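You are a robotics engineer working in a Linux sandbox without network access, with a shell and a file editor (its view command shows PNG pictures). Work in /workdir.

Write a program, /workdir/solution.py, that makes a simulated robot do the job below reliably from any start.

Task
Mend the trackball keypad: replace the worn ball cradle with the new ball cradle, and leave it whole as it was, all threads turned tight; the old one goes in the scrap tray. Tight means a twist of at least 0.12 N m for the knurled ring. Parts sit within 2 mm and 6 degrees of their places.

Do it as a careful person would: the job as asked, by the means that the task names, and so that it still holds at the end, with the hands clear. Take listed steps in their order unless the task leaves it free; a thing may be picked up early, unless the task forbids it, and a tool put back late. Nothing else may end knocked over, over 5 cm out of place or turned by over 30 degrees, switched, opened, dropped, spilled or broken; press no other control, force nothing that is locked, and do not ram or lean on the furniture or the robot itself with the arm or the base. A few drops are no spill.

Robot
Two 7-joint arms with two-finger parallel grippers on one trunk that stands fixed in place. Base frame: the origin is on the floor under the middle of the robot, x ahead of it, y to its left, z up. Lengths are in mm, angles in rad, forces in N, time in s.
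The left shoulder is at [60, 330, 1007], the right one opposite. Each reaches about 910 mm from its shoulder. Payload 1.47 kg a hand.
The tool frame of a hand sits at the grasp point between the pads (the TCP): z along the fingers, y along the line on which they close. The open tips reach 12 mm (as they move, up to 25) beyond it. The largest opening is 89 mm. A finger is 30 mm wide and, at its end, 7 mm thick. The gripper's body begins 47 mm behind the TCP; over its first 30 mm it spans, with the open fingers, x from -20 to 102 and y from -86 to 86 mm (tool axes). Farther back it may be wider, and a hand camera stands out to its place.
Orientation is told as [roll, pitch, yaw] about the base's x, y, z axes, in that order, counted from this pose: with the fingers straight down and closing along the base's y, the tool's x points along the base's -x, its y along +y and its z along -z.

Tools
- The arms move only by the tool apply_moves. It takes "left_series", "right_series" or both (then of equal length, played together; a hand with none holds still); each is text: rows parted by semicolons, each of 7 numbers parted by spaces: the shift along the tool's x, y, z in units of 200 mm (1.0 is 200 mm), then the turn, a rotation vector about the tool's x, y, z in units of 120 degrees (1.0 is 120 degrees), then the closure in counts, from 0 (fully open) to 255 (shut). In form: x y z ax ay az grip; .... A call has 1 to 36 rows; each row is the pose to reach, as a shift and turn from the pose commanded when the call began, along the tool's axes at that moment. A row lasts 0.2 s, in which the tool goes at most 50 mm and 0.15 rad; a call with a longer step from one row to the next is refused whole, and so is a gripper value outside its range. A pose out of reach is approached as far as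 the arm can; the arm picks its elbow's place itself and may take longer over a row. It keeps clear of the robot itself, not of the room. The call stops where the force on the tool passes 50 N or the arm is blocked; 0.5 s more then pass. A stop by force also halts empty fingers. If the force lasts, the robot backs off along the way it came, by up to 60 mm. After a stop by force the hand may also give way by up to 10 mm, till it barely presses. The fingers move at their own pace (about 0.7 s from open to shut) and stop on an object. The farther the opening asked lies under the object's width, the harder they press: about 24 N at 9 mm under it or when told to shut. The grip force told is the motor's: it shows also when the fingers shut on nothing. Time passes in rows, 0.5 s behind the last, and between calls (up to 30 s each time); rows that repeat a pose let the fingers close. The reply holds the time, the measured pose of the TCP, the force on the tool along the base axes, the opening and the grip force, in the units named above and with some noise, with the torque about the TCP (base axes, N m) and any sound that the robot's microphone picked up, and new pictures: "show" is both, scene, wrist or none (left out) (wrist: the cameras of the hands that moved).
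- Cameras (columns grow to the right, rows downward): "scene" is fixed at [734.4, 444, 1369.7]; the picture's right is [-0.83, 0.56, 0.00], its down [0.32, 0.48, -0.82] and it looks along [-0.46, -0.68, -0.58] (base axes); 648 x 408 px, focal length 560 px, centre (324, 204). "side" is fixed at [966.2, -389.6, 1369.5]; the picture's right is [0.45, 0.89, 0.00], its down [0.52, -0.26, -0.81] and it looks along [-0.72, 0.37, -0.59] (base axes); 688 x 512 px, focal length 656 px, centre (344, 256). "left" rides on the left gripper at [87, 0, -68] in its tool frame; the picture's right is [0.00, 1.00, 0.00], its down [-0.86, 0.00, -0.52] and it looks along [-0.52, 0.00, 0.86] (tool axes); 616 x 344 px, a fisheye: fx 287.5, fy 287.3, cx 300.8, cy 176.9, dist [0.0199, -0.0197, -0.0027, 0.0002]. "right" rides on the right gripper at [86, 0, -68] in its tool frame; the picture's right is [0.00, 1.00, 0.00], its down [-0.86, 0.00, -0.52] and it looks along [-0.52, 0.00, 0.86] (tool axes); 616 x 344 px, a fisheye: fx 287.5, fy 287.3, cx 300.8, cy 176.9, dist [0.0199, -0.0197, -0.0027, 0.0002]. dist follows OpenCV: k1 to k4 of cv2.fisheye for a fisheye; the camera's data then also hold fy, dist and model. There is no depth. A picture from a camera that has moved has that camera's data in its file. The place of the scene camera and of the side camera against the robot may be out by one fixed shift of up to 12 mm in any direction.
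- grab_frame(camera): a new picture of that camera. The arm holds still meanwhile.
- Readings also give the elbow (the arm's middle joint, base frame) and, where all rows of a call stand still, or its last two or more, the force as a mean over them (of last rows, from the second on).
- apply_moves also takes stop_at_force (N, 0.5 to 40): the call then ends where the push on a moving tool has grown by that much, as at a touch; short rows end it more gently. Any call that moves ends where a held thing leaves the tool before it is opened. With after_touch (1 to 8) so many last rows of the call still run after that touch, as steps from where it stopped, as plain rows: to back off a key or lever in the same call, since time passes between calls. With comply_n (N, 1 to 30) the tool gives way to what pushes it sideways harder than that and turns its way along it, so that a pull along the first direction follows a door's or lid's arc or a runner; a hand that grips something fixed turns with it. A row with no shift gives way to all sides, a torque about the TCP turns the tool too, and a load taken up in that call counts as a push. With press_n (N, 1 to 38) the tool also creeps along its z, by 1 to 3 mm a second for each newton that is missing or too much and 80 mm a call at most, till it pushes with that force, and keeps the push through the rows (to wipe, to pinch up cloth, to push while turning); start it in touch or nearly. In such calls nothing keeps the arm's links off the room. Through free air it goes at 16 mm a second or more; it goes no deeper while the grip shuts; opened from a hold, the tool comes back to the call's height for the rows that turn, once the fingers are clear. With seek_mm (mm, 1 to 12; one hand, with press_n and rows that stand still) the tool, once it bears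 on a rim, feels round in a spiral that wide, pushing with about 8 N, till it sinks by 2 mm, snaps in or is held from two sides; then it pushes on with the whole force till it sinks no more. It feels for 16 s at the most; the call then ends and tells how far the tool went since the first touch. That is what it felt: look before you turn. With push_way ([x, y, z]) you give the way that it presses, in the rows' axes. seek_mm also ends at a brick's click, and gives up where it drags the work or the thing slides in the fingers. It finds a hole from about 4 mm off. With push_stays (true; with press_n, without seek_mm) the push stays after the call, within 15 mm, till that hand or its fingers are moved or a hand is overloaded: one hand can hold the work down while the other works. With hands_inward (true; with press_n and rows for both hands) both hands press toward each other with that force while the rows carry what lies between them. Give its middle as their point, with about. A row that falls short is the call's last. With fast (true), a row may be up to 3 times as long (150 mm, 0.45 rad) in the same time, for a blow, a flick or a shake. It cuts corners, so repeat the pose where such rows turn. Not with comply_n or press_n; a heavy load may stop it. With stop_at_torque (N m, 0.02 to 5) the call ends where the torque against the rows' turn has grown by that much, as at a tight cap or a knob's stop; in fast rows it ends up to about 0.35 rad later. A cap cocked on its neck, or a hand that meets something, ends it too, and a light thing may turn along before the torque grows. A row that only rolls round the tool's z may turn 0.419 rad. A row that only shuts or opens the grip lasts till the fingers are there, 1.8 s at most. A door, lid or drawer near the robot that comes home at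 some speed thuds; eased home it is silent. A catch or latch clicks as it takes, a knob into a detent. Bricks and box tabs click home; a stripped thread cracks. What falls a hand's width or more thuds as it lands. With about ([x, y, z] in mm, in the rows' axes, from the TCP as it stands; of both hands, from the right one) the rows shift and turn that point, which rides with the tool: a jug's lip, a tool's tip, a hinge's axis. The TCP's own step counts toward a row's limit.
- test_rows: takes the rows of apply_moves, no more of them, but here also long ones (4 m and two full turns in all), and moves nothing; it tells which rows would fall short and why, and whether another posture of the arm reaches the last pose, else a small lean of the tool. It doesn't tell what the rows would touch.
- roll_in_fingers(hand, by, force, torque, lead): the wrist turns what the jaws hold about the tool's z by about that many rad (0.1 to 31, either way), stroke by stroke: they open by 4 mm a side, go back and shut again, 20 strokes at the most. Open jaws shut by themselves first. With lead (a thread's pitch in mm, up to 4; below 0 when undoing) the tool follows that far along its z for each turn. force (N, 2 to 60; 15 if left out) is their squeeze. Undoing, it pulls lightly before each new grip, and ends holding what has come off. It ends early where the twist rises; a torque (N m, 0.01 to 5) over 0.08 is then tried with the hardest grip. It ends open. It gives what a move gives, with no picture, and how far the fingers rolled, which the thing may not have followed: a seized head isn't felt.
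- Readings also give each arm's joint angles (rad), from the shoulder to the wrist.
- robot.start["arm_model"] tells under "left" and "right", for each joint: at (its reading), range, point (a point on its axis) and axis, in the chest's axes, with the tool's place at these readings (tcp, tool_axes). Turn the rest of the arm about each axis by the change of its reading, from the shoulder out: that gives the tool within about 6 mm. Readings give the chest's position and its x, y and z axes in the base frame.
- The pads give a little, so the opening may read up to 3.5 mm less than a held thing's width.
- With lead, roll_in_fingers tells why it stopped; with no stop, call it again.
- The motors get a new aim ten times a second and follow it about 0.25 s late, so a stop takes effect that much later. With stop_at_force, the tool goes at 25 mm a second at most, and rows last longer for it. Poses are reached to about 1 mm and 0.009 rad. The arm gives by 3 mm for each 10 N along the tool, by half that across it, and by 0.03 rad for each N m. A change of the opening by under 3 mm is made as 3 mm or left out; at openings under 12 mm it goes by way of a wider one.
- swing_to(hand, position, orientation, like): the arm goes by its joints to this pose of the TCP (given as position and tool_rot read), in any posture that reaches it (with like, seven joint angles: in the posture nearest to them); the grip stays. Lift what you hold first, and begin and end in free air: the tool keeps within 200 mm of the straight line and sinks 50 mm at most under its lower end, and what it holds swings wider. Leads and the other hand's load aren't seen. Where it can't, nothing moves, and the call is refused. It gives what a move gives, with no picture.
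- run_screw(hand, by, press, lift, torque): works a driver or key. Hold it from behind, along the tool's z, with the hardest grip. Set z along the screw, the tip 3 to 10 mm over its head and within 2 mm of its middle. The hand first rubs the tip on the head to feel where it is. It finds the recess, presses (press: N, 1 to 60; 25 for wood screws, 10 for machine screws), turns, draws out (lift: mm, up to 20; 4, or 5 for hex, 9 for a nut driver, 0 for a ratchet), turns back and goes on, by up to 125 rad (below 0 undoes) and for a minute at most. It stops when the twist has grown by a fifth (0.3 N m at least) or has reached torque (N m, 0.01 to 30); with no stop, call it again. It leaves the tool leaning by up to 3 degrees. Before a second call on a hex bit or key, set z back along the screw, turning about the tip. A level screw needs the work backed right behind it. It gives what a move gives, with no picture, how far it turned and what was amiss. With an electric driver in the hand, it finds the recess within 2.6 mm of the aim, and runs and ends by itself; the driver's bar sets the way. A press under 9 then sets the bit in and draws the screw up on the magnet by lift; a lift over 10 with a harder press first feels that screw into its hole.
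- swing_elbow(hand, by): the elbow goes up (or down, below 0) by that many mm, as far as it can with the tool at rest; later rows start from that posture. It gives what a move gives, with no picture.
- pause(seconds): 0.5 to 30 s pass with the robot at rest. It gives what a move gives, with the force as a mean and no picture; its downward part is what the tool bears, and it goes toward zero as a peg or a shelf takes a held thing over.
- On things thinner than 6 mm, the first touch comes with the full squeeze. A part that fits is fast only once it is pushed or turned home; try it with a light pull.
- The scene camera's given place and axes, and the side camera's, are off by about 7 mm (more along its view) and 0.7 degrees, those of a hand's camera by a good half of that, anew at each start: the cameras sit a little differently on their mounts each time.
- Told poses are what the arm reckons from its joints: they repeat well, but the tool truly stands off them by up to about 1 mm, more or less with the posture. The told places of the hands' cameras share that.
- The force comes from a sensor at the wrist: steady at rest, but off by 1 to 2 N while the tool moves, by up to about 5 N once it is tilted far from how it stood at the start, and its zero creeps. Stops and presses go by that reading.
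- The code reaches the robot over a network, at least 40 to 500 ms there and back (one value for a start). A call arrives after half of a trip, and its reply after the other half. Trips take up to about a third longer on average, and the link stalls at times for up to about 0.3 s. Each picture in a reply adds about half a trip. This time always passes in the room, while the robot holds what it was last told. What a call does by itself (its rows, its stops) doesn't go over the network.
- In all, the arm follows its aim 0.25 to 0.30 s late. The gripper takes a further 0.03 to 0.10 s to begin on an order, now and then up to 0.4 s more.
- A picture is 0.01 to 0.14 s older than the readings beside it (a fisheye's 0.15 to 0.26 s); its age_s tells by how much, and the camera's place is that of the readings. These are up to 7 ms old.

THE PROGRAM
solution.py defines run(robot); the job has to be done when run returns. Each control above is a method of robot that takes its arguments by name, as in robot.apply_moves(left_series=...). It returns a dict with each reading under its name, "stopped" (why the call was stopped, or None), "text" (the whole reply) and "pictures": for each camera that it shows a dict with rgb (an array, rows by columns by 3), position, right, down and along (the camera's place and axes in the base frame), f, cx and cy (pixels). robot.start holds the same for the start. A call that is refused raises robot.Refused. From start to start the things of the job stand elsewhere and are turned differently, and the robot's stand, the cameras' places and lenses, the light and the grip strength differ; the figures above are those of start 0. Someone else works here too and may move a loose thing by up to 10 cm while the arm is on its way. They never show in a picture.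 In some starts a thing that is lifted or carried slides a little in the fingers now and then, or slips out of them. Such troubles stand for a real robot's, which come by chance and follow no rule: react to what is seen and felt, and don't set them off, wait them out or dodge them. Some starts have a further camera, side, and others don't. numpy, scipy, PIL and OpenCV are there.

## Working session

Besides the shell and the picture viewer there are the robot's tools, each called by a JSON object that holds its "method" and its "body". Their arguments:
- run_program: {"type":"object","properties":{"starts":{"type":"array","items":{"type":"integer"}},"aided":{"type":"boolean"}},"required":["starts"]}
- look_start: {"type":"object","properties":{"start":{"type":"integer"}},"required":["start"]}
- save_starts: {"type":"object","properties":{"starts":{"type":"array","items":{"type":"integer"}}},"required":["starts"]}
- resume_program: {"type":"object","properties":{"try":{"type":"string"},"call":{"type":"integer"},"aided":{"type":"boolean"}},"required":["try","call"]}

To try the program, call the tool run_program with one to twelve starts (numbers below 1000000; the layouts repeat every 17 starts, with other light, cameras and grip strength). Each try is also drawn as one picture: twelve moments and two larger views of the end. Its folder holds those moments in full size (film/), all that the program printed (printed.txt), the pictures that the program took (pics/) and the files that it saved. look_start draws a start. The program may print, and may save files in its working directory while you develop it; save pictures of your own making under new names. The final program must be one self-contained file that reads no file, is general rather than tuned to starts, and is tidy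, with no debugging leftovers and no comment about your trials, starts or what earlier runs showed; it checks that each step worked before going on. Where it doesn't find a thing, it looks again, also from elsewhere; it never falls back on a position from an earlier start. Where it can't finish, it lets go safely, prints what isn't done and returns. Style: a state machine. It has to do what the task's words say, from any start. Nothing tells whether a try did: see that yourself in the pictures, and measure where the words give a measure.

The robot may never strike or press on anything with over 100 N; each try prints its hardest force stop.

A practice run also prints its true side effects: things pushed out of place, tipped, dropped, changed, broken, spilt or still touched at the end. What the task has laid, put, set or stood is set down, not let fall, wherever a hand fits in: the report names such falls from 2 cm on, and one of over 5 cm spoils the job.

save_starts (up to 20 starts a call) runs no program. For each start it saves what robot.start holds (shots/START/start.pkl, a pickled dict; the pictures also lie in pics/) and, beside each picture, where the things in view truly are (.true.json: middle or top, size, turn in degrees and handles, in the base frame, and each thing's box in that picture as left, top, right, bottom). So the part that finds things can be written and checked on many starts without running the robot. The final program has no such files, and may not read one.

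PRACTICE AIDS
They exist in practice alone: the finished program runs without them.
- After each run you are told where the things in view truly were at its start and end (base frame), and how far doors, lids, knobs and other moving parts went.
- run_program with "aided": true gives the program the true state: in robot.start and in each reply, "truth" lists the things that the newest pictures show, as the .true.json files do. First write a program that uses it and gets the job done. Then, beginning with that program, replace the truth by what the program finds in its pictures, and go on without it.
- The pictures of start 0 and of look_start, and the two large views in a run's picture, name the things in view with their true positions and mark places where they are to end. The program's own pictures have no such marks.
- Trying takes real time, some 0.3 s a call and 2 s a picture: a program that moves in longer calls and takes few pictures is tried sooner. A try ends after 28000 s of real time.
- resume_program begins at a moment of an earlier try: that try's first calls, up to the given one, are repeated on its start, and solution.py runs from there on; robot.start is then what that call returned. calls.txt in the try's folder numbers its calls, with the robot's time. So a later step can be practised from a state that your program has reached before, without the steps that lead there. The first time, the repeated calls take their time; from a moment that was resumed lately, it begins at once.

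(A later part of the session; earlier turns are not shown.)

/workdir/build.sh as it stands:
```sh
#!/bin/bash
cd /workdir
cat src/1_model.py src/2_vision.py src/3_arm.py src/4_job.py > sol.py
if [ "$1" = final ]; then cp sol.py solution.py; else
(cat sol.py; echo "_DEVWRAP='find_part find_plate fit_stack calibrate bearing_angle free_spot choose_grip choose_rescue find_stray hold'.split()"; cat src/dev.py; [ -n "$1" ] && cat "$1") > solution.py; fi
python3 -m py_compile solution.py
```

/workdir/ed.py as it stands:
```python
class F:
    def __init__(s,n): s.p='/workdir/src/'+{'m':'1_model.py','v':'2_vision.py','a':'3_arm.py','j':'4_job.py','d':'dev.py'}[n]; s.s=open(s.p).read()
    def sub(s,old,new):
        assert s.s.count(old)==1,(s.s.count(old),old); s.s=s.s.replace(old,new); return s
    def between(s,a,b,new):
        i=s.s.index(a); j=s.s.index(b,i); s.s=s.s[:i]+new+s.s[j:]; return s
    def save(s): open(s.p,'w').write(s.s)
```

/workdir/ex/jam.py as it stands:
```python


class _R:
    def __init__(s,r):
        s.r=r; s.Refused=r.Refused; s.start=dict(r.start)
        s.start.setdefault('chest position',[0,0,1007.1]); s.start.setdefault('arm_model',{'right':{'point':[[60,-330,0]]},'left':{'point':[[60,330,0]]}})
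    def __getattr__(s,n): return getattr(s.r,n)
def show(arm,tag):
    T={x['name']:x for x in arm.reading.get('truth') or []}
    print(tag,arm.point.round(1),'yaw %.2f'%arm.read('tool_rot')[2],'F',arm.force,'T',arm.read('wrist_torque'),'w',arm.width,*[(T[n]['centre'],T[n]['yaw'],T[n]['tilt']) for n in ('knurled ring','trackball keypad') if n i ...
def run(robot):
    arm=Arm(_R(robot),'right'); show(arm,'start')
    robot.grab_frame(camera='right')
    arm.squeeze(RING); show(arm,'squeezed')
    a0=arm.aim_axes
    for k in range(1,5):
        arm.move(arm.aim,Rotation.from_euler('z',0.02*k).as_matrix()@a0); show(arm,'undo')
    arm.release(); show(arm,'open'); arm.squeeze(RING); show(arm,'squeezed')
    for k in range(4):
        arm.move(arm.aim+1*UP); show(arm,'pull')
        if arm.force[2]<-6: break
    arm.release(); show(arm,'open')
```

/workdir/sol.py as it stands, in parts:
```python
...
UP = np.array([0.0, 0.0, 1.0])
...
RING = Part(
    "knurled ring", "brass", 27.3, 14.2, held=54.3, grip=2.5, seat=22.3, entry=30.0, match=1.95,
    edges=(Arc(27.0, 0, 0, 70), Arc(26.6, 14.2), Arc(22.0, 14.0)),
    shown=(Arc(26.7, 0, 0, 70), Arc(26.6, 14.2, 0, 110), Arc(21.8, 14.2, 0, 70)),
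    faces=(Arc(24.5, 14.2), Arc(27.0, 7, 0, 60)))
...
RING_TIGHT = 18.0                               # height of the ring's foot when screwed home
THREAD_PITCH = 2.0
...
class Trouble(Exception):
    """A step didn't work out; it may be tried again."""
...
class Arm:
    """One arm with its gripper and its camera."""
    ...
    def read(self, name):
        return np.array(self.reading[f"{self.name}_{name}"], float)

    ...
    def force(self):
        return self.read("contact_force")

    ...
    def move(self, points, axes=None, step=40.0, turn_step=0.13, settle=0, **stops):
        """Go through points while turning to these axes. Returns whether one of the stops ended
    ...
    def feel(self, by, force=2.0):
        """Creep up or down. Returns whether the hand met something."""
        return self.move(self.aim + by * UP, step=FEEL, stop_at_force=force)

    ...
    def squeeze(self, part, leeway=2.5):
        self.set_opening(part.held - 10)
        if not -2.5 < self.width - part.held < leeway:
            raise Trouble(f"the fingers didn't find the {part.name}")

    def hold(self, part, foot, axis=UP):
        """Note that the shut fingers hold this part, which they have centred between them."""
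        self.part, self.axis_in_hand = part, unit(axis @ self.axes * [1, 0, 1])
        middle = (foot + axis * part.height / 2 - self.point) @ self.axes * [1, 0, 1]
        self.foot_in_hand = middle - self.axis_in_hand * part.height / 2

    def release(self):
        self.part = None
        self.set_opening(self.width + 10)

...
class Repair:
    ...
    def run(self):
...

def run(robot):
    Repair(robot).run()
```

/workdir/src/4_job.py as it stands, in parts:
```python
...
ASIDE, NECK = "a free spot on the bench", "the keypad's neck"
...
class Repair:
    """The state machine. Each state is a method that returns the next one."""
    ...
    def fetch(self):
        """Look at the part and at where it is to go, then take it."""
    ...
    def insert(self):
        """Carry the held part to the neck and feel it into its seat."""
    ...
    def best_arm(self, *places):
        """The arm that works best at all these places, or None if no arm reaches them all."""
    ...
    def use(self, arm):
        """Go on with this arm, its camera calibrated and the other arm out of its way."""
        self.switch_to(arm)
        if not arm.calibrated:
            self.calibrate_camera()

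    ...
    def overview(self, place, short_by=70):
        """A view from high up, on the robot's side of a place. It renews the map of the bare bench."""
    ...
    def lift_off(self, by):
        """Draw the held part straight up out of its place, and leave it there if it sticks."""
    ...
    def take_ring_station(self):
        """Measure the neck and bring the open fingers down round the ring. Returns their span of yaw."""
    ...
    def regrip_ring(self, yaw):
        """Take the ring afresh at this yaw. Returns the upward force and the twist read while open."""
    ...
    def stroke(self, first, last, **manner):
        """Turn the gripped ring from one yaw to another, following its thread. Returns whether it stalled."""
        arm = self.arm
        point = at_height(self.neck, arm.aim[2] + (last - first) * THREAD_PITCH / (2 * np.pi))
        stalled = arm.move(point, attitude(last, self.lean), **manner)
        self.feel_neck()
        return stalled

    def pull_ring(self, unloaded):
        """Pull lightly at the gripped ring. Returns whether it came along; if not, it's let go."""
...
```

{"method": "resume_program", "body": {"try": "033_start201", "call": 181, "aided": true}}

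```text
start 201: the program ran to its end; ended at 317 s after 13 calls; force stops 0; side effects: none; picture: runs/034_start201/film.png
truly, at the start (base frame, mm): trackball keypad middle [696.0, 68.0, 814.0], turned -88.0 degrees; ball cradle middle [599.0, -18.0, 808.0], turned -90.0 degrees; tracking ball middle [686.0, 8.0, 844.0], turned -88.0 degrees; ball collar middle [686.0, 8.0, 838.0], turned -88.0 degrees; knurled ring middle [686.0, 8.0, 825.0], turned -88.0 degrees; scrap tray inside top [585.0, 205.0, 804.0], turned -90.0 degrees; scrap tray middle [585.0, 205.0, 809.0], turned -90.0 degrees; electric screwdriver middle [645.0, 307.0, 808.0], turned -10.0 degrees; water jug middle [650.0, 490.0, 884.0], turned 90.0 degrees; dummy spring middle [585.0, -345.0, 814.0], turned -90.0 degrees; parts dish middle [680.0, -145.0, 809.0], turned -90.0 degrees
truly, at the end (base frame, mm): trackball keypad middle [695.0, 66.0, 814.0], turned -89.0 degrees; ball cradle middle [599.0, -18.0, 808.0], turned -90.0 degrees; tracking ball middle [685.0, 7.0, 844.0], turned -89.0 degrees; ball collar middle [685.0, 6.0, 838.0], turned -88.0 degrees; knurled ring middle [685.0, 6.0, 829.0], turned 103.0 degrees; scrap tray inside top [585.0, 205.0, 804.0], turned -90.0 degrees; parts dish middle [680.0, -145.0, 809.0], turned -90.0 degrees; switch opener middle [860.0, 10.0, 866.0], turned -90.0 degrees; scrap tray middle [585.0, 205.0, 809.0], turned -90.0 degrees; switch opener lever middle [851.0, 10.0, 1016.0], turned to 60.0 degrees (shut 60.0, open 0.0); rechargeable battery middle [870.0, 184.0, 811.0], turned -90.0 degrees; keyboard switch middle [820.0, -209.0, 812.0], turned -84.0 degrees; battery tray middle [870.0, 220.0, 810.0], turned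 -90.0 degrees; rechargeable battery middle [872.0, 220.0, 811.0], turned -91.0 degrees; keyboard switch middle [821.0, -245.0, 812.0], turned -89.0 degrees; electric screwdriver middle [645.0, 307.0, 808.0], turned -10.0 degrees
truly, parts that move: switch opener lever turns from 60 (shut) to 0 (open) degrees: 60 at the start, 60 to 60 on the way, 60 at the end
start [683.1   7.7 825.7] yaw -0.65 F [-0.8  0.2 -0.2] T [-0.01 -0.11  0.01] w 66.5 ([684.0, 6.0, 829.0], 100.0, 0) ([695.0, 66.0, 814.0], -89.0, 0) 
squeezed [683.3   6.6 825.5] yaw -0.65 F [-1.6 -1.2  0.1] T [-0.06 -0.06  0.  ] w 54.8 ([684.0, 6.0, 829.0], 100.0, 0) ([695.0, 66.0, 814.0], -89.0, 0) 
undo [683.3   6.7 825.5] yaw -0.64 F [-0.9 -0.4 -0.1] T [-0.01 -0.13 -0.02] w 54.8 ([684.0, 6.0, 829.0], 101.0, 0) ([695.0, 66.0, 814.0], -89.0, 0) 
undo [683.3   6.6 825.5] yaw -0.62 F [-0.6 -0.1  0. ] T [ 0.   -0.12  0.  ] w 54.8 ([684.0, 6.0, 829.0], 102.0, 0) ([695.0, 66.0, 814.0], -89.0, 0) 
undo [683.8   6.6 825.5] yaw -0.61 F [-2.2 -1.5 -0.1] T [ 0.03 -0.13 -0.4 ] w 54.8 ([685.0, 6.0, 829.0], 103.0, 0) ([695.0, 66.0, 814.0], -89.0, 0) 
undo [683.7   6.9 825.5] yaw -0.59 F [ 0.8 -0.5 -0.2] T [-0.04 -0.12 -0.49] w 54.8 ([685.0, 6.0, 829.0], 103.0, 0) ([695.0, 66.0, 814.0], -89.0, 0) 
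open [683.6   6.9 825.5] yaw -0.57 F [-1.   0.1 -0.1] T [-0.01 -0.13  0.01] w 64.5 ([685.0, 6.0, 829.0], 103.0, 0) ([695.0, 66.0, 814.0], -89.0, 0) 
squeezed [683.6   6.8 825.6] yaw -0.57 F [-0.9  0.   0.1] T [-0.02 -0.1   0.01] w 54.8 ([685.0, 6.0, 829.0], 103.0, 0) ([695.0, 66.0, 814.0], -89.0, 0) 
pull [683.6   6.8 825.6] yaw -0.57 F [ 0.1  1.  -2.6] T [-0.02 -0.15  0.  ] w 54.8 ([685.0, 6.0, 829.0], 103.0, 0) ([695.0, 66.0, 814.0], -89.0, 0) 
pull [683.7   6.9 828.3] yaw -0.57 F [-0.5  0.  -0.9] T [ 0.01 -0.07  0.01] w 54.8 ([685.0, 6.0, 832.0], 103.0, 0) ([695.0, 66.0, 814.0], -89.0, 0) 
pull [683.8   6.8 829.4] yaw -0.57 F [-0.7  0.  -0.9] T [ 0.01 -0.08  0.01] w 54.8 ([685.0, 6.0, 833.0], 103.0, 0) ([695.0, 66.0, 814.0], -89.0, 0) 
pull [684.    7.1 830.2] yaw -0.57 F [-0.7  0.1 -0.8] T [ 0.   -0.09  0.01] w 54.8 ([685.0, 6.0, 834.0], 103.0, 0) ([695.0, 66.0, 814.0], -89.0, 0) 
open [683.8   6.8 829.2] yaw -0.57 F [-0.7  0.2 -0.2] T [-0.02 -0.09  0.  ] w 65.2 ([685.0, 6.0, 829.0], 103.0, 0) ([695.0, 66.0, 814.0], -89.0, 0)
```

```bash
cd /workdir && cat > /tmp/e6.py <<'E'
from ed import F
f=F('j')
f.between('''        """Undo the ring stroke by stroke''','''    def fetch(self):''','''        """Undo the ring stroke by stroke, till a light pull shows that it is free, and lift it off.
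        It may also stall at the very end of its thread, where only the pull frees it."""
        self.use(self.best_arm(self.neck))
        self.overview(self.neck)
        low, high = self.take_ring_station()
        self.part, self.goal = RING, ASIDE
        to_go = (RING.seat - self.ring_height) * 2 * np.pi / THREAD_PITCH + 1.5
        firm = self.ring_is_down()
        while to_go > -16:
            unloaded = self.regrip_ring(low)[0]
            if firm:
                stalled = self.stroke(low, low + 0.4, turn_step=0.04, stop_at_torque=0.45)
            else:
                stalled = self.stroke(low, high, stop_at_torque=0.15)
                to_go -= high - low
            if (stalled or to_go < 0) and self.pull_ring(unloaded):
                self.lift_off(RING.entry - 2)
                return self.set_down
            if stalled and firm:
                raise Trouble("the ring doesn't come loose")
            firm = stalled
        raise Trouble("the ring doesn't come off")

''')
f.sub("""        if self.ring_height > RING_TIGHT + 1.6:
""","""        if not self.ring_is_down():
""")
f.sub('''    def feel_neck(self):
''','''    def pull_ring(self, unloaded):
        """Pull lightly at the gripped ring. Returns whether it came along; if not, it's let go."""
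        arm = self.arm
        arm.hold(RING, self.neck + RING.seat * UP)
        if not arm.feel(4, force=3.5) and unloaded - arm.force[2] < 2.2:
            return True
        arm.release()
        return False

    def ring_is_down(self):
        return self.ring_height <= RING_TIGHT + 1.6

    def feel_neck(self):
''')
f.save()
E
python3 -c "import sys; sys.path.insert(0,'.'); exec(open('/tmp/e6.py').read())" && sed -n '/def unscrew/,/def fetch/p' src/4_job.py && cat > ex/jam2.py <<'E'


_init=Repair.__init__
def _init2(self,robot):
    robot.start=dict(robot.start); robot.start.setdefault('chest position',[0,0,1007.1]); robot.start.setdefault('arm_model',{'right':{'point':[[60,-330,0]]},'left':{'point':[[60,330,0]]}})
    _init(self,robot); self.ring_height=22.3
Repair.__init__=_init2
def set_down(self): print('OFF',self.arm.point,_T['knurled ring'],_T['trackball keypad'])
Repair.set_down=set_down
E
./build.sh ex/jam2.py
```

```text
    def unscrew(self):
        """Undo the ring stroke by stroke, till a light pull shows that it is free, and lift it off.
        It may also stall at the very end of its thread, where only the pull frees it."""
        self.use(self.best_arm(self.neck))
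        self.overview(self.neck)
        low, high = self.take_ring_station()
        self.part, self.goal = RING, ASIDE
        to_go = (RING.seat - self.ring_height) * 2 * np.pi / THREAD_PITCH + 1.5
        firm = self.ring_is_down()
        while to_go > -16:
            unloaded = self.regrip_ring(low)[0]
            if firm:
                stalled = self.stroke(low, low + 0.4, turn_step=0.04, stop_at_torque=0.45)
            else:
                stalled = self.stroke(low, high, stop_at_torque=0.15)
                to_go -= high - low
            if (stalled or to_go < 0) and self.pull_ring(unloaded):
                self.lift_off(RING.entry - 2)
                return self.set_down
            if stalled and firm:
                raise Trouble("the ring doesn't come loose")
            firm = stalled
        raise Trouble("the ring doesn't come off")

    def fetch(self):
```

{"method": "resume_program", "body": {"try": "033_start201", "call": 176, "aided": true}}

```text
start 201: the program ran to its end; ended at 433 s after 84 calls; force stops 0; side effects: track ring is still touched; picture: runs/035_start201/film.png
truly, at the start (base frame, mm): trackball keypad middle [696.0, 68.0, 814.0], turned -88.0 degrees; ball cradle middle [599.0, -18.0, 808.0], turned -90.0 degrees; tracking ball middle [686.0, 8.0, 844.0], turned -88.0 degrees; ball collar middle [686.0, 8.0, 838.0], turned -88.0 degrees; knurled ring middle [686.0, 8.0, 825.0], turned -88.0 degrees; scrap tray inside top [585.0, 205.0, 804.0], turned -90.0 degrees; scrap tray middle [585.0, 205.0, 809.0], turned -90.0 degrees; electric screwdriver middle [645.0, 307.0, 808.0], turned -10.0 degrees; water jug middle [650.0, 490.0, 884.0], turned 90.0 degrees; dummy spring middle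 [585.0, -345.0, 814.0], turned -90.0 degrees; parts dish middle [680.0, -145.0, 809.0], turned -90.0 degrees
truly, at the end (base frame, mm): trackball keypad middle [695.0, 66.0, 814.0], turned -89.0 degrees; ball cradle middle [599.0, -18.0, 808.0], turned -90.0 degrees; tracking ball middle [685.0, 6.0, 844.0], turned -88.0 degrees; ball collar middle [684.0, 6.0, 838.0], turned -87.0 degrees; knurled ring middle [684.0, 6.0, 861.0], turned -104.0 degrees; scrap tray inside top [585.0, 205.0, 804.0], turned -90.0 degrees; parts dish middle [680.0, -145.0, 809.0], turned -90.0 degrees; switch opener middle [860.0, 10.0, 866.0], turned -90.0 degrees; switch opener lever middle [851.0, 10.0, 1016.0], turned to 60.0 degrees (shut 60.0, open 0.0); scrap tray middle [585.0, 205.0, 809.0], turned -90.0 degrees; keyboard switch middle [820.0, -209.0, 812.0], turned -84.0 degrees; rechargeable battery middle [870.0, 184.0, 811.0], turned -90.0 degrees; keyboard switch middle [821.0, -245.0, 812.0], turned -89.0 degrees; rechargeable battery middle [872.0, 220.0, 811.0], turned -91.0 degrees; battery tray middle [870.0, 220.0, 810.0], turned -90.0 degrees; electric screwdriver middle [645.0, 307.0, 808.0], turned -10.0 degrees
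truly, parts that move: switch opener lever turns from 60 (shut) to 0 (open) degrees: 60 at the start, 60 to 60 on the way, 60 at the end
unscrew: the ring doesn't come loose
OFF [683.65735698   5.70833042 857.52677399] ([684.0, 6.0, 861.0], -104.0, 0) ([695.0, 66.0, 814.0], -89.0, 0)
```

```bash
cd /workdir; awk '/== unscrew/{f=1} f' runs/035_start201/log.txt | sed 's/^ *//; s/, /,/g; s/ J \[[^]]*\]//; s/stopped in row/STOP/' | grep -E '^(#|!!|==|TRUE knurled|fit_stack)' | cut -c1-125 | tail -62
```

```text
== unscrew knurled ring right call 16 t 324.5
# 17 r [588.3,60.0,898.8] [0.0,-0.002,0.384] F [-0.5,0.2,-0.3] Tz 0.0 w 66.5  
# 18 r [707.1,40.4,898.6] [0.0,-0.204,0.267] F [-0.8,-0.2,-0.2] Tz 0.0 w 66.5  
# 21 r [690.2,7.9,897.8] [-0.003,-0.108,0.241] F [-0.7,0.0,0.0] Tz 0.0 w 66.5  
# 24 r [690.2,9.5,898.8] [-0.003,-0.107,0.241] F [-0.6,-0.1,-0.3] Tz 0.0 w 66.5  
# 27 r [689.0,11.5,898.2] [0.002,-0.157,-0.409] F [-1.1,0.2,-0.1] Tz 0.01 w 66.5  
# 30 r [674.6,-0.2,899.2] [-0.002,0.002,-1.061] F [0.0,0.7,0.0] Tz 0.0 w 66.5  
# 33 r [635.9,-5.4,992.5] [0.002,0.0,-1.037] F [-0.4,0.3,-0.4] Tz 0.0 w 66.5  
# 36 r [657.6,67.7,992.7] [-0.004,-0.208,0.34] F [-0.6,-0.5,-0.3] Tz 0.01 w 66.5  
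# 39 r [662.0,-49.9,994.1] [0.007,0.0,0.185] F [-0.3,1.0,-0.1] Tz 0.01 w 66.5  
# 42 r [690.9,8.0,925.6] [0.0,-0.11,0.241] F [-0.7,-0.1,-0.2] Tz 0.0 w 66.5  
# 45 r [613.6,5.9,1033.1] [0.0,0.003,0.297] F [-0.5,0.3,-0.7] Tz 0.01 w 66.5  
# 48 r [682.2,6.6,899.5] [0.003,-0.049,0.245] F [-0.3,0.1,-0.2] Tz 0.01 w 66.5  
fit_stack (worn ball cradle tracking ball ball collar knurled ring) [687.4,11.0,800.06] -> ([683.35,6.82,800.06] 21.50 2.02)
# 51 r [680.8,5.9,899.4] [-0.002,-0.103,0.244] F [-0.5,0.1,-0.2] Tz 0.0 w 66.5  
# 52 r [681.1,6.1,847.6] [-0.002,-0.101,0.244] F [-0.6,0.1,-0.2] Tz 0.01 w 66.5  
# 53 r [681.6,9.0,849.0] [0.002,-0.103,-0.659] F [-0.9,0.4,0.0] Tz 0.01 w 66.5  
# 54 r [681.4,8.4,848.6] [0.0,-0.103,-0.658] F [-1.9,-1.1,0.3] Tz 0.0 w 54.8  
TRUE knurled ring [685.0,6.0,829.0] 98.0 0
# 55 r [681.1,8.6,848.5] [0.0,-0.103,-0.597] F [-0.8,-0.2,0.1] Tz -0.01 w 54.8 STOP 2: the torque grew by the amount asked; t
# 56 r [681.1,8.6,848.5] [0.0,-0.103,-0.597] F [-1.2,0.3,-0.1] Tz 0.03 w 54.8 STOP 5: F 
# 57 r [681.5,8.4,848.6] [0.0,-0.103,-0.597] F [-0.7,0.4,0.0] Tz 0.0 w 65.2  
# 58 r [681.3,8.6,848.8] [0.0,-0.103,-0.649] F [-0.7,0.2,-0.5] Tz 0.01 w 65.2  
# 59 r [681.3,8.7,848.7] [0.0,-0.103,-0.649] F [-0.7,0.7,-0.2] Tz 0.01 w 54.8  
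TRUE knurled ring [685.0,6.0,829.0] 101.0 0
# 60 r [681.4,8.0,848.7] [0.002,-0.103,-0.525] F [-1.1,0.4,-0.3] Tz 0.0 w 54.8 STOP 6: the torque grew by the amount asked; t
# 61 r [681.6,7.9,849.0] [0.002,-0.103,-0.527] F [-0.8,0.4,-0.2] Tz 0.0 w 54.8 STOP 5: F 
# 62 r [681.5,7.9,848.8] [0.002,-0.103,-0.527] F [-0.8,0.4,-0.2] Tz 0.0 w 65.2  
!! TROUBLE the ring doesn't come loose call 62
== recover knurled ring right call 62 t 389.2
# 63 r [681.8,7.0,897.4] [0.0,-0.103,-0.527] F [-0.9,0.4,-0.4] Tz 0.01 w 65.2  
== unscrew knurled ring right call 63 t 391.6
# 64 r [613.3,6.0,1032.5] [0.005,0.0,0.293] F [-0.5,0.2,-0.3] Tz 0.0 w 65.2  
# 67 r [683.0,6.8,900.0] [0.0,-0.051,0.248] F [-0.6,-0.1,-0.4] Tz 0.0 w 65.2  
fit_stack (worn ball cradle tracking ball ball collar knurled ring) [686.85,10.32,800.06] -> ([683.8,6.82,800.06] 22.00 2.04)
# 70 r [681.9,6.0,898.3] [0.002,-0.106,0.239] F [-0.7,0.1,-0.3] Tz 0.0 w 68.0  
# 71 r [681.6,5.6,847.4] [0.002,-0.106,0.239] F [-0.6,0.0,-0.3] Tz 0.0 w 68.0  
# 72 r [681.9,8.9,847.5] [0.002,-0.103,-0.658] F [-1.0,0.0,-0.7] Tz 0.01 w 68.0  
TRUE knurled ring [685.0,6.0,829.0] 102.0 0
# 73 r [681.9,8.6,847.8] [0.0,-0.103,-0.656] F [-0.7,0.5,-0.5] Tz 0.01 w 54.8  
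TRUE knurled ring [685.0,6.0,829.0] 153.0 0
# 74 r [681.5,5.5,848.2] [-0.007,-0.101,0.246] F [-2.8,-2.2,0.0] Tz -0.01 w 54.8  
TRUE knurled ring [685.0,6.0,829.0] 154.0 0
# 75 r [682.2,6.4,847.9] [-0.002,-0.108,0.246] F [-0.6,0.0,-0.4] Tz 0.0 w 65.2  
# 76 r [682.1,7.0,847.6] [0.002,-0.105,-0.655] F [-0.9,0.3,-0.2] Tz 0.01 w 65.2  
TRUE knurled ring [684.0,6.0,829.0] 154.0 0
# 77 r [682.0,7.1,847.7] [0.003,-0.105,-0.656] F [-0.8,0.6,-0.1] Tz 0.01 w 54.0  
TRUE knurled ring [684.0,6.0,829.0] -155.0 0
# 78 r [681.9,5.1,847.7] [0.003,-0.107,0.244] F [-0.8,0.1,-0.2] Tz 0.0 w 54.0  
# 79 r [682.1,4.8,848.6] [0.003,-0.107,0.242] F [-0.6,0.0,-0.5] Tz 0.0 w 63.5  
# 80 r [682.6,6.9,848.6] [-0.004,-0.102,-0.656] F [-0.7,0.4,-0.2] Tz 0.0 w 63.5  
# 81 r [682.5,6.9,848.5] [-0.004,-0.101,-0.654] F [-1.0,0.3,-0.2] Tz 0.01 w 54.8  
TRUE knurled ring [684.0,6.0,829.0] -103.0 0
# 82 r [681.6,5.2,848.6] [-0.003,-0.105,0.243] F [0.6,0.4,-0.5] Tz 0.0 w 54.8  
TRUE knurled ring [684.0,6.0,833.0] -104.0 0
# 83 r [681.6,5.6,852.1] [-0.003,-0.105,0.241] F [-0.6,0.0,-1.4] Tz -0.01 w 54.8  
TRUE knurled ring [684.0,6.0,861.0] -104.0 0
# 84 r [681.3,5.2,880.4] [-0.003,-0.105,0.241] F [-0.6,0.0,-1.2] Tz 0.0 w 54.8  
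```

```bash
cd /workdir && python3 - <<'E'
s=open('ex/jam.py').read()
h=s[:s.index('def run(robot):')]
open('ex/jamh.py','w').write(h)
open('ex/jamA.py','w').write('''def run(robot):
    arm=Arm(_R(robot),'right'); show(arm,'start')
    arm.squeeze(RING); show(arm,'squeezed')
    for k in range(7):
        arm.move(arm.aim+0.5*UP); show(arm,'pull')
        if arm.force[2]<-8: break
    arm.release(); show(arm,'open')
''')
open('ex/jamC.py','w').write('''def run(robot):
    arm=Arm(_R(robot),'right'); show(arm,'start')
    arm.squeeze(RING); show(arm,'squeezed')
    arm.move(arm.aim+1.0*UP); show(arm,'pull')
    a0=arm.aim_axes
    for k in range(1,7):
        arm.move(arm.aim,Rotation.from_euler('z',0.02*k).as_matrix()@a0); show(arm,'undo')
    arm.release(); show(arm,'open')
''')
E
cat sol.py ex/jamh.py ex/jamA.py > solution.py
```

```text
(no output)
```

{"method": "resume_program", "body": {"try": "033_start201", "call": 181, "aided": true}}

```text
start 201: the program ran to its end; ended at 313 s after 9 calls; force stops 0; side effects: none; picture: runs/036_start201/film.png
truly, at the start (base frame, mm): trackball keypad middle [696.0, 68.0, 814.0], turned -88.0 degrees; ball cradle middle [599.0, -18.0, 808.0], turned -90.0 degrees; tracking ball middle [686.0, 8.0, 844.0], turned -88.0 degrees; ball collar middle [686.0, 8.0, 838.0], turned -88.0 degrees; knurled ring middle [686.0, 8.0, 825.0], turned -88.0 degrees; scrap tray inside top [585.0, 205.0, 804.0], turned -90.0 degrees; scrap tray middle [585.0, 205.0, 809.0], turned -90.0 degrees; electric screwdriver middle [645.0, 307.0, 808.0], turned -10.0 degrees; water jug middle [650.0, 490.0, 884.0], turned 90.0 degrees; dummy spring middle [585.0, -345.0, 814.0], turned -90.0 degrees; parts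 dish middle [680.0, -145.0, 809.0], turned -90.0 degrees
truly, at the end (base frame, mm): trackball keypad middle [695.0, 66.0, 814.0], turned -89.0 degrees; ball cradle middle [599.0, -18.0, 808.0], turned -90.0 degrees; tracking ball middle [685.0, 6.0, 844.0], turned -89.0 degrees; ball collar middle [684.0, 6.0, 838.0], turned -88.0 degrees; knurled ring middle [684.0, 6.0, 829.0], turned 100.0 degrees; scrap tray inside top [585.0, 205.0, 804.0], turned -90.0 degrees; parts dish middle [680.0, -145.0, 809.0], turned -90.0 degrees; switch opener middle [860.0, 10.0, 866.0], turned -90.0 degrees; scrap tray middle [585.0, 205.0, 809.0], turned -90.0 degrees; switch opener lever middle [851.0, 10.0, 1016.0], turned to 60.0 degrees (shut 60.0, open 0.0); rechargeable battery middle [870.0, 184.0, 811.0], turned -90.0 degrees; keyboard switch middle [820.0, -209.0, 812.0], turned -84.0 degrees; battery tray middle [870.0, 220.0, 810.0], turned -90.0 degrees; rechargeable battery middle [872.0, 220.0, 811.0], turned -91.0 degrees; keyboard switch middle [821.0, -245.0, 812.0], turned -89.0 degrees; electric screwdriver middle [645.0, 307.0, 808.0], turned -10.0 degrees
truly, parts that move: switch opener lever turns from 60 (shut) to 0 (open) degrees: 60 at the start, 60 to 60 on the way, 60 at the end
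start [683.1   7.7 825.7] yaw -0.65 F [-0.8  0.2 -0.2] T [-0.01 -0.11  0.01] w 66.5 ([684.0, 6.0, 829.0], 100.0, 0) ([695.0, 66.0, 814.0], -89.0, 0) 
squeezed [683.4   6.4 825.7] yaw -0.66 F [-1.7 -1.   0.4] T [-0.07 -0.06  0.  ] w 54.8 ([684.0, 6.0, 829.0], 100.0, 0) ([695.0, 66.0, 814.0], -89.0, 0) 
pull [683.4   6.4 825.7] yaw -0.66 F [-1.6 -1.2  0.3] T [-0.07 -0.06 -0.01] w 54.8 ([684.0, 6.0, 829.0], 100.0, 0) ([695.0, 66.0, 814.0], -89.0, 0) 
pull [683.3   6.5 825.7] yaw -0.66 F [-2.5 -1.6 -1.3] T [-0.03 -0.11  0.  ] w 54.8 ([684.0, 6.0, 829.0], 100.0, 0) ([695.0, 66.0, 814.0], -89.0, 0) 
pull [683.3   6.5 825.7] yaw -0.66 F [-2.4 -1.6 -1.4] T [-0.05 -0.07 -0.01] w 54.8 ([684.0, 6.0, 829.0], 100.0, 0) ([695.0, 66.0, 814.0], -89.0, 0) 
pull [683.8   6.7 827.7] yaw -0.66 F [-0.8  0.2 -0.8] T [-0.02 -0.1   0.  ] w 54.8 ([684.0, 6.0, 831.0], 100.0, 0) ([695.0, 66.0, 814.0], -89.0, 0) 
pull [683.8   6.7 827.5] yaw -0.66 F [-0.8  0.2 -0.8] T [-0.02 -0.1   0.  ] w 54.8 ([684.0, 6.0, 831.0], 100.0, 0) ([695.0, 66.0, 814.0], -89.0, 0) 
pull [683.8   6.7 828.2] yaw -0.66 F [-0.8  0.2 -0.7] T [-0.02 -0.11  0.01] w 54.8 ([684.0, 6.0, 832.0], 100.0, 0) ([695.0, 66.0, 814.0], -89.0, 0) 
pull [684.1   6.8 828.2] yaw -0.66 F [-0.8  0.1 -0.9] T [-0.01 -0.1   0.01] w 54.8 ([684.0, 6.0, 832.0], 100.0, 0) ([695.0, 66.0, 814.0], -89.0, 0) 
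open [684.1   6.9 829.4] yaw -0.66 F [-0.7  0.1 -0.3] T [ 0.   -0.09  0.01] w 65.2 ([684.0, 6.0, 829.0], 100.0, 0) ([695.0, 66.0, 814.0], -89.0, 0)
```

```bash
cd /workdir && cat sol.py ex/jamh.py ex/jamC.py > solution.py
```

```text
(no output)
```

{"method": "resume_program", "body": {"try": "033_start201", "call": 181, "aided": true}}

```text
start 201: the program ran to its end; ended at 313 s after 9 calls; force stops 0; side effects: none; picture: runs/037_start201/film.png
truly, at the start (base frame, mm): trackball keypad middle [696.0, 68.0, 814.0], turned -88.0 degrees; ball cradle middle [599.0, -18.0, 808.0], turned -90.0 degrees; tracking ball middle [686.0, 8.0, 844.0], turned -88.0 degrees; ball collar middle [686.0, 8.0, 838.0], turned -88.0 degrees; knurled ring middle [686.0, 8.0, 825.0], turned -88.0 degrees; scrap tray inside top [585.0, 205.0, 804.0], turned -90.0 degrees; scrap tray middle [585.0, 205.0, 809.0], turned -90.0 degrees; electric screwdriver middle [645.0, 307.0, 808.0], turned -10.0 degrees; water jug middle [650.0, 490.0, 884.0], turned 90.0 degrees; dummy spring middle [585.0, -345.0, 814.0], turned -90.0 degrees; parts dish middle [680.0, -145.0, 809.0], turned -90.0 degrees
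truly, at the end (base frame, mm): trackball keypad middle [695.0, 66.0, 814.0], turned -89.0 degrees; ball cradle middle [599.0, -18.0, 808.0], turned -90.0 degrees; tracking ball middle [685.0, 7.0, 844.0], turned -89.0 degrees; ball collar middle [684.0, 6.0, 838.0], turned -88.0 degrees; knurled ring middle [684.0, 6.0, 829.0], turned 107.0 degrees; scrap tray inside top [585.0, 205.0, 804.0], turned -90.0 degrees; parts dish middle [680.0, -145.0, 809.0], turned -90.0 degrees; switch opener middle [860.0, 10.0, 866.0], turned -90.0 degrees; scrap tray middle [585.0, 205.0, 809.0], turned -90.0 degrees; switch opener lever middle [851.0, 10.0, 1016.0], turned to 60.0 degrees (shut 60.0, open 0.0); rechargeable battery middle [870.0, 184.0, 811.0], turned -90.0 degrees; keyboard switch middle [820.0, -209.0, 812.0], turned -84.0 degrees; battery tray middle [870.0, 220.0, 810.0], turned -90.0 degrees; rechargeable battery middle [872.0, 220.0, 811.0], turned -91.0 degrees; keyboard switch middle [821.0, -245.0, 812.0], turned -89.0 degrees; electric screwdriver middle [645.0, 307.0, 808.0], turned -10.0 degrees
truly, parts that move: switch opener lever turns from 60 (shut) to 0 (open) degrees: 60 at the start, 60 to 60 on the way, 60 at the end
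start [683.1   7.7 825.7] yaw -0.65 F [-0.8  0.2 -0.2] T [-0.01 -0.11  0.01] w 66.5 ([684.0, 6.0, 829.0], 100.0, 0) ([695.0, 66.0, 814.0], -89.0, 0) 
squeezed [683.4   6.4 825.7] yaw -0.66 F [-1.7 -1.   0.4] T [-0.07 -0.06  0.  ] w 54.8 ([684.0, 6.0, 829.0], 100.0, 0) ([695.0, 66.0, 814.0], -89.0, 0) 
pull [683.3   6.4 825.7] yaw -0.66 F [-2.7 -1.5 -1.2] T [-0.05 -0.1  -0.01] w 54.8 ([684.0, 6.0, 829.0], 100.0, 0) ([695.0, 66.0, 814.0], -89.0, 0) 
undo [683.7   6.4 825.7] yaw -0.64 F [-0.2 -1.1 -3. ] T [-0.01 -0.15 -0.01] w 54.8 ([684.0, 6.0, 829.0], 101.0, 0) ([695.0, 66.0, 814.0], -89.0, 0) 
undo [684.2   6.7 827.2] yaw -0.61 F [-2.4 -0.7  0.2] T [-0.08 -0.04  0.  ] w 54.8 ([685.0, 6.0, 830.0], 102.0, 0) ([695.0, 66.0, 814.0], -89.0, 0) 
undo [684.1   6.9 826.1] yaw -0.59 F [-0.9  0.3 -0.9] T [-0.04 -0.12  0.01] w 54.8 ([684.0, 6.0, 830.0], 104.0, 0) ([695.0, 66.0, 814.0], -89.0, 0) 
undo [684.    7.  826.5] yaw -0.58 F [-0.8  0.1 -0.8] T [ 0.   -0.11  0.01] w 54.8 ([684.0, 6.0, 830.0], 105.0, 0) ([695.0, 66.0, 814.0], -89.0, 0) 
undo [683.9   7.  826. ] yaw -0.56 F [-0.7  0.1 -0.8] T [ 0.   -0.09  0.01] w 54.8 ([684.0, 6.0, 830.0], 106.0, 0) ([695.0, 66.0, 814.0], -89.0, 0) 
undo [684.    6.9 826.6] yaw -0.54 F [-0.9  0.  -0.7] T [-0.02 -0.1   0.  ] w 54.8 ([684.0, 6.0, 830.0], 107.0, 0) ([695.0, 66.0, 814.0], -89.0, 0) 
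open [683.9   7.  826.4] yaw -0.54 F [-0.8  0.3  0. ] T [-0.03 -0.11  0.  ] w 65.2 ([684.0, 6.0, 829.0], 107.0, 0) ([695.0, 66.0, 814.0], -89.0, 0)
```

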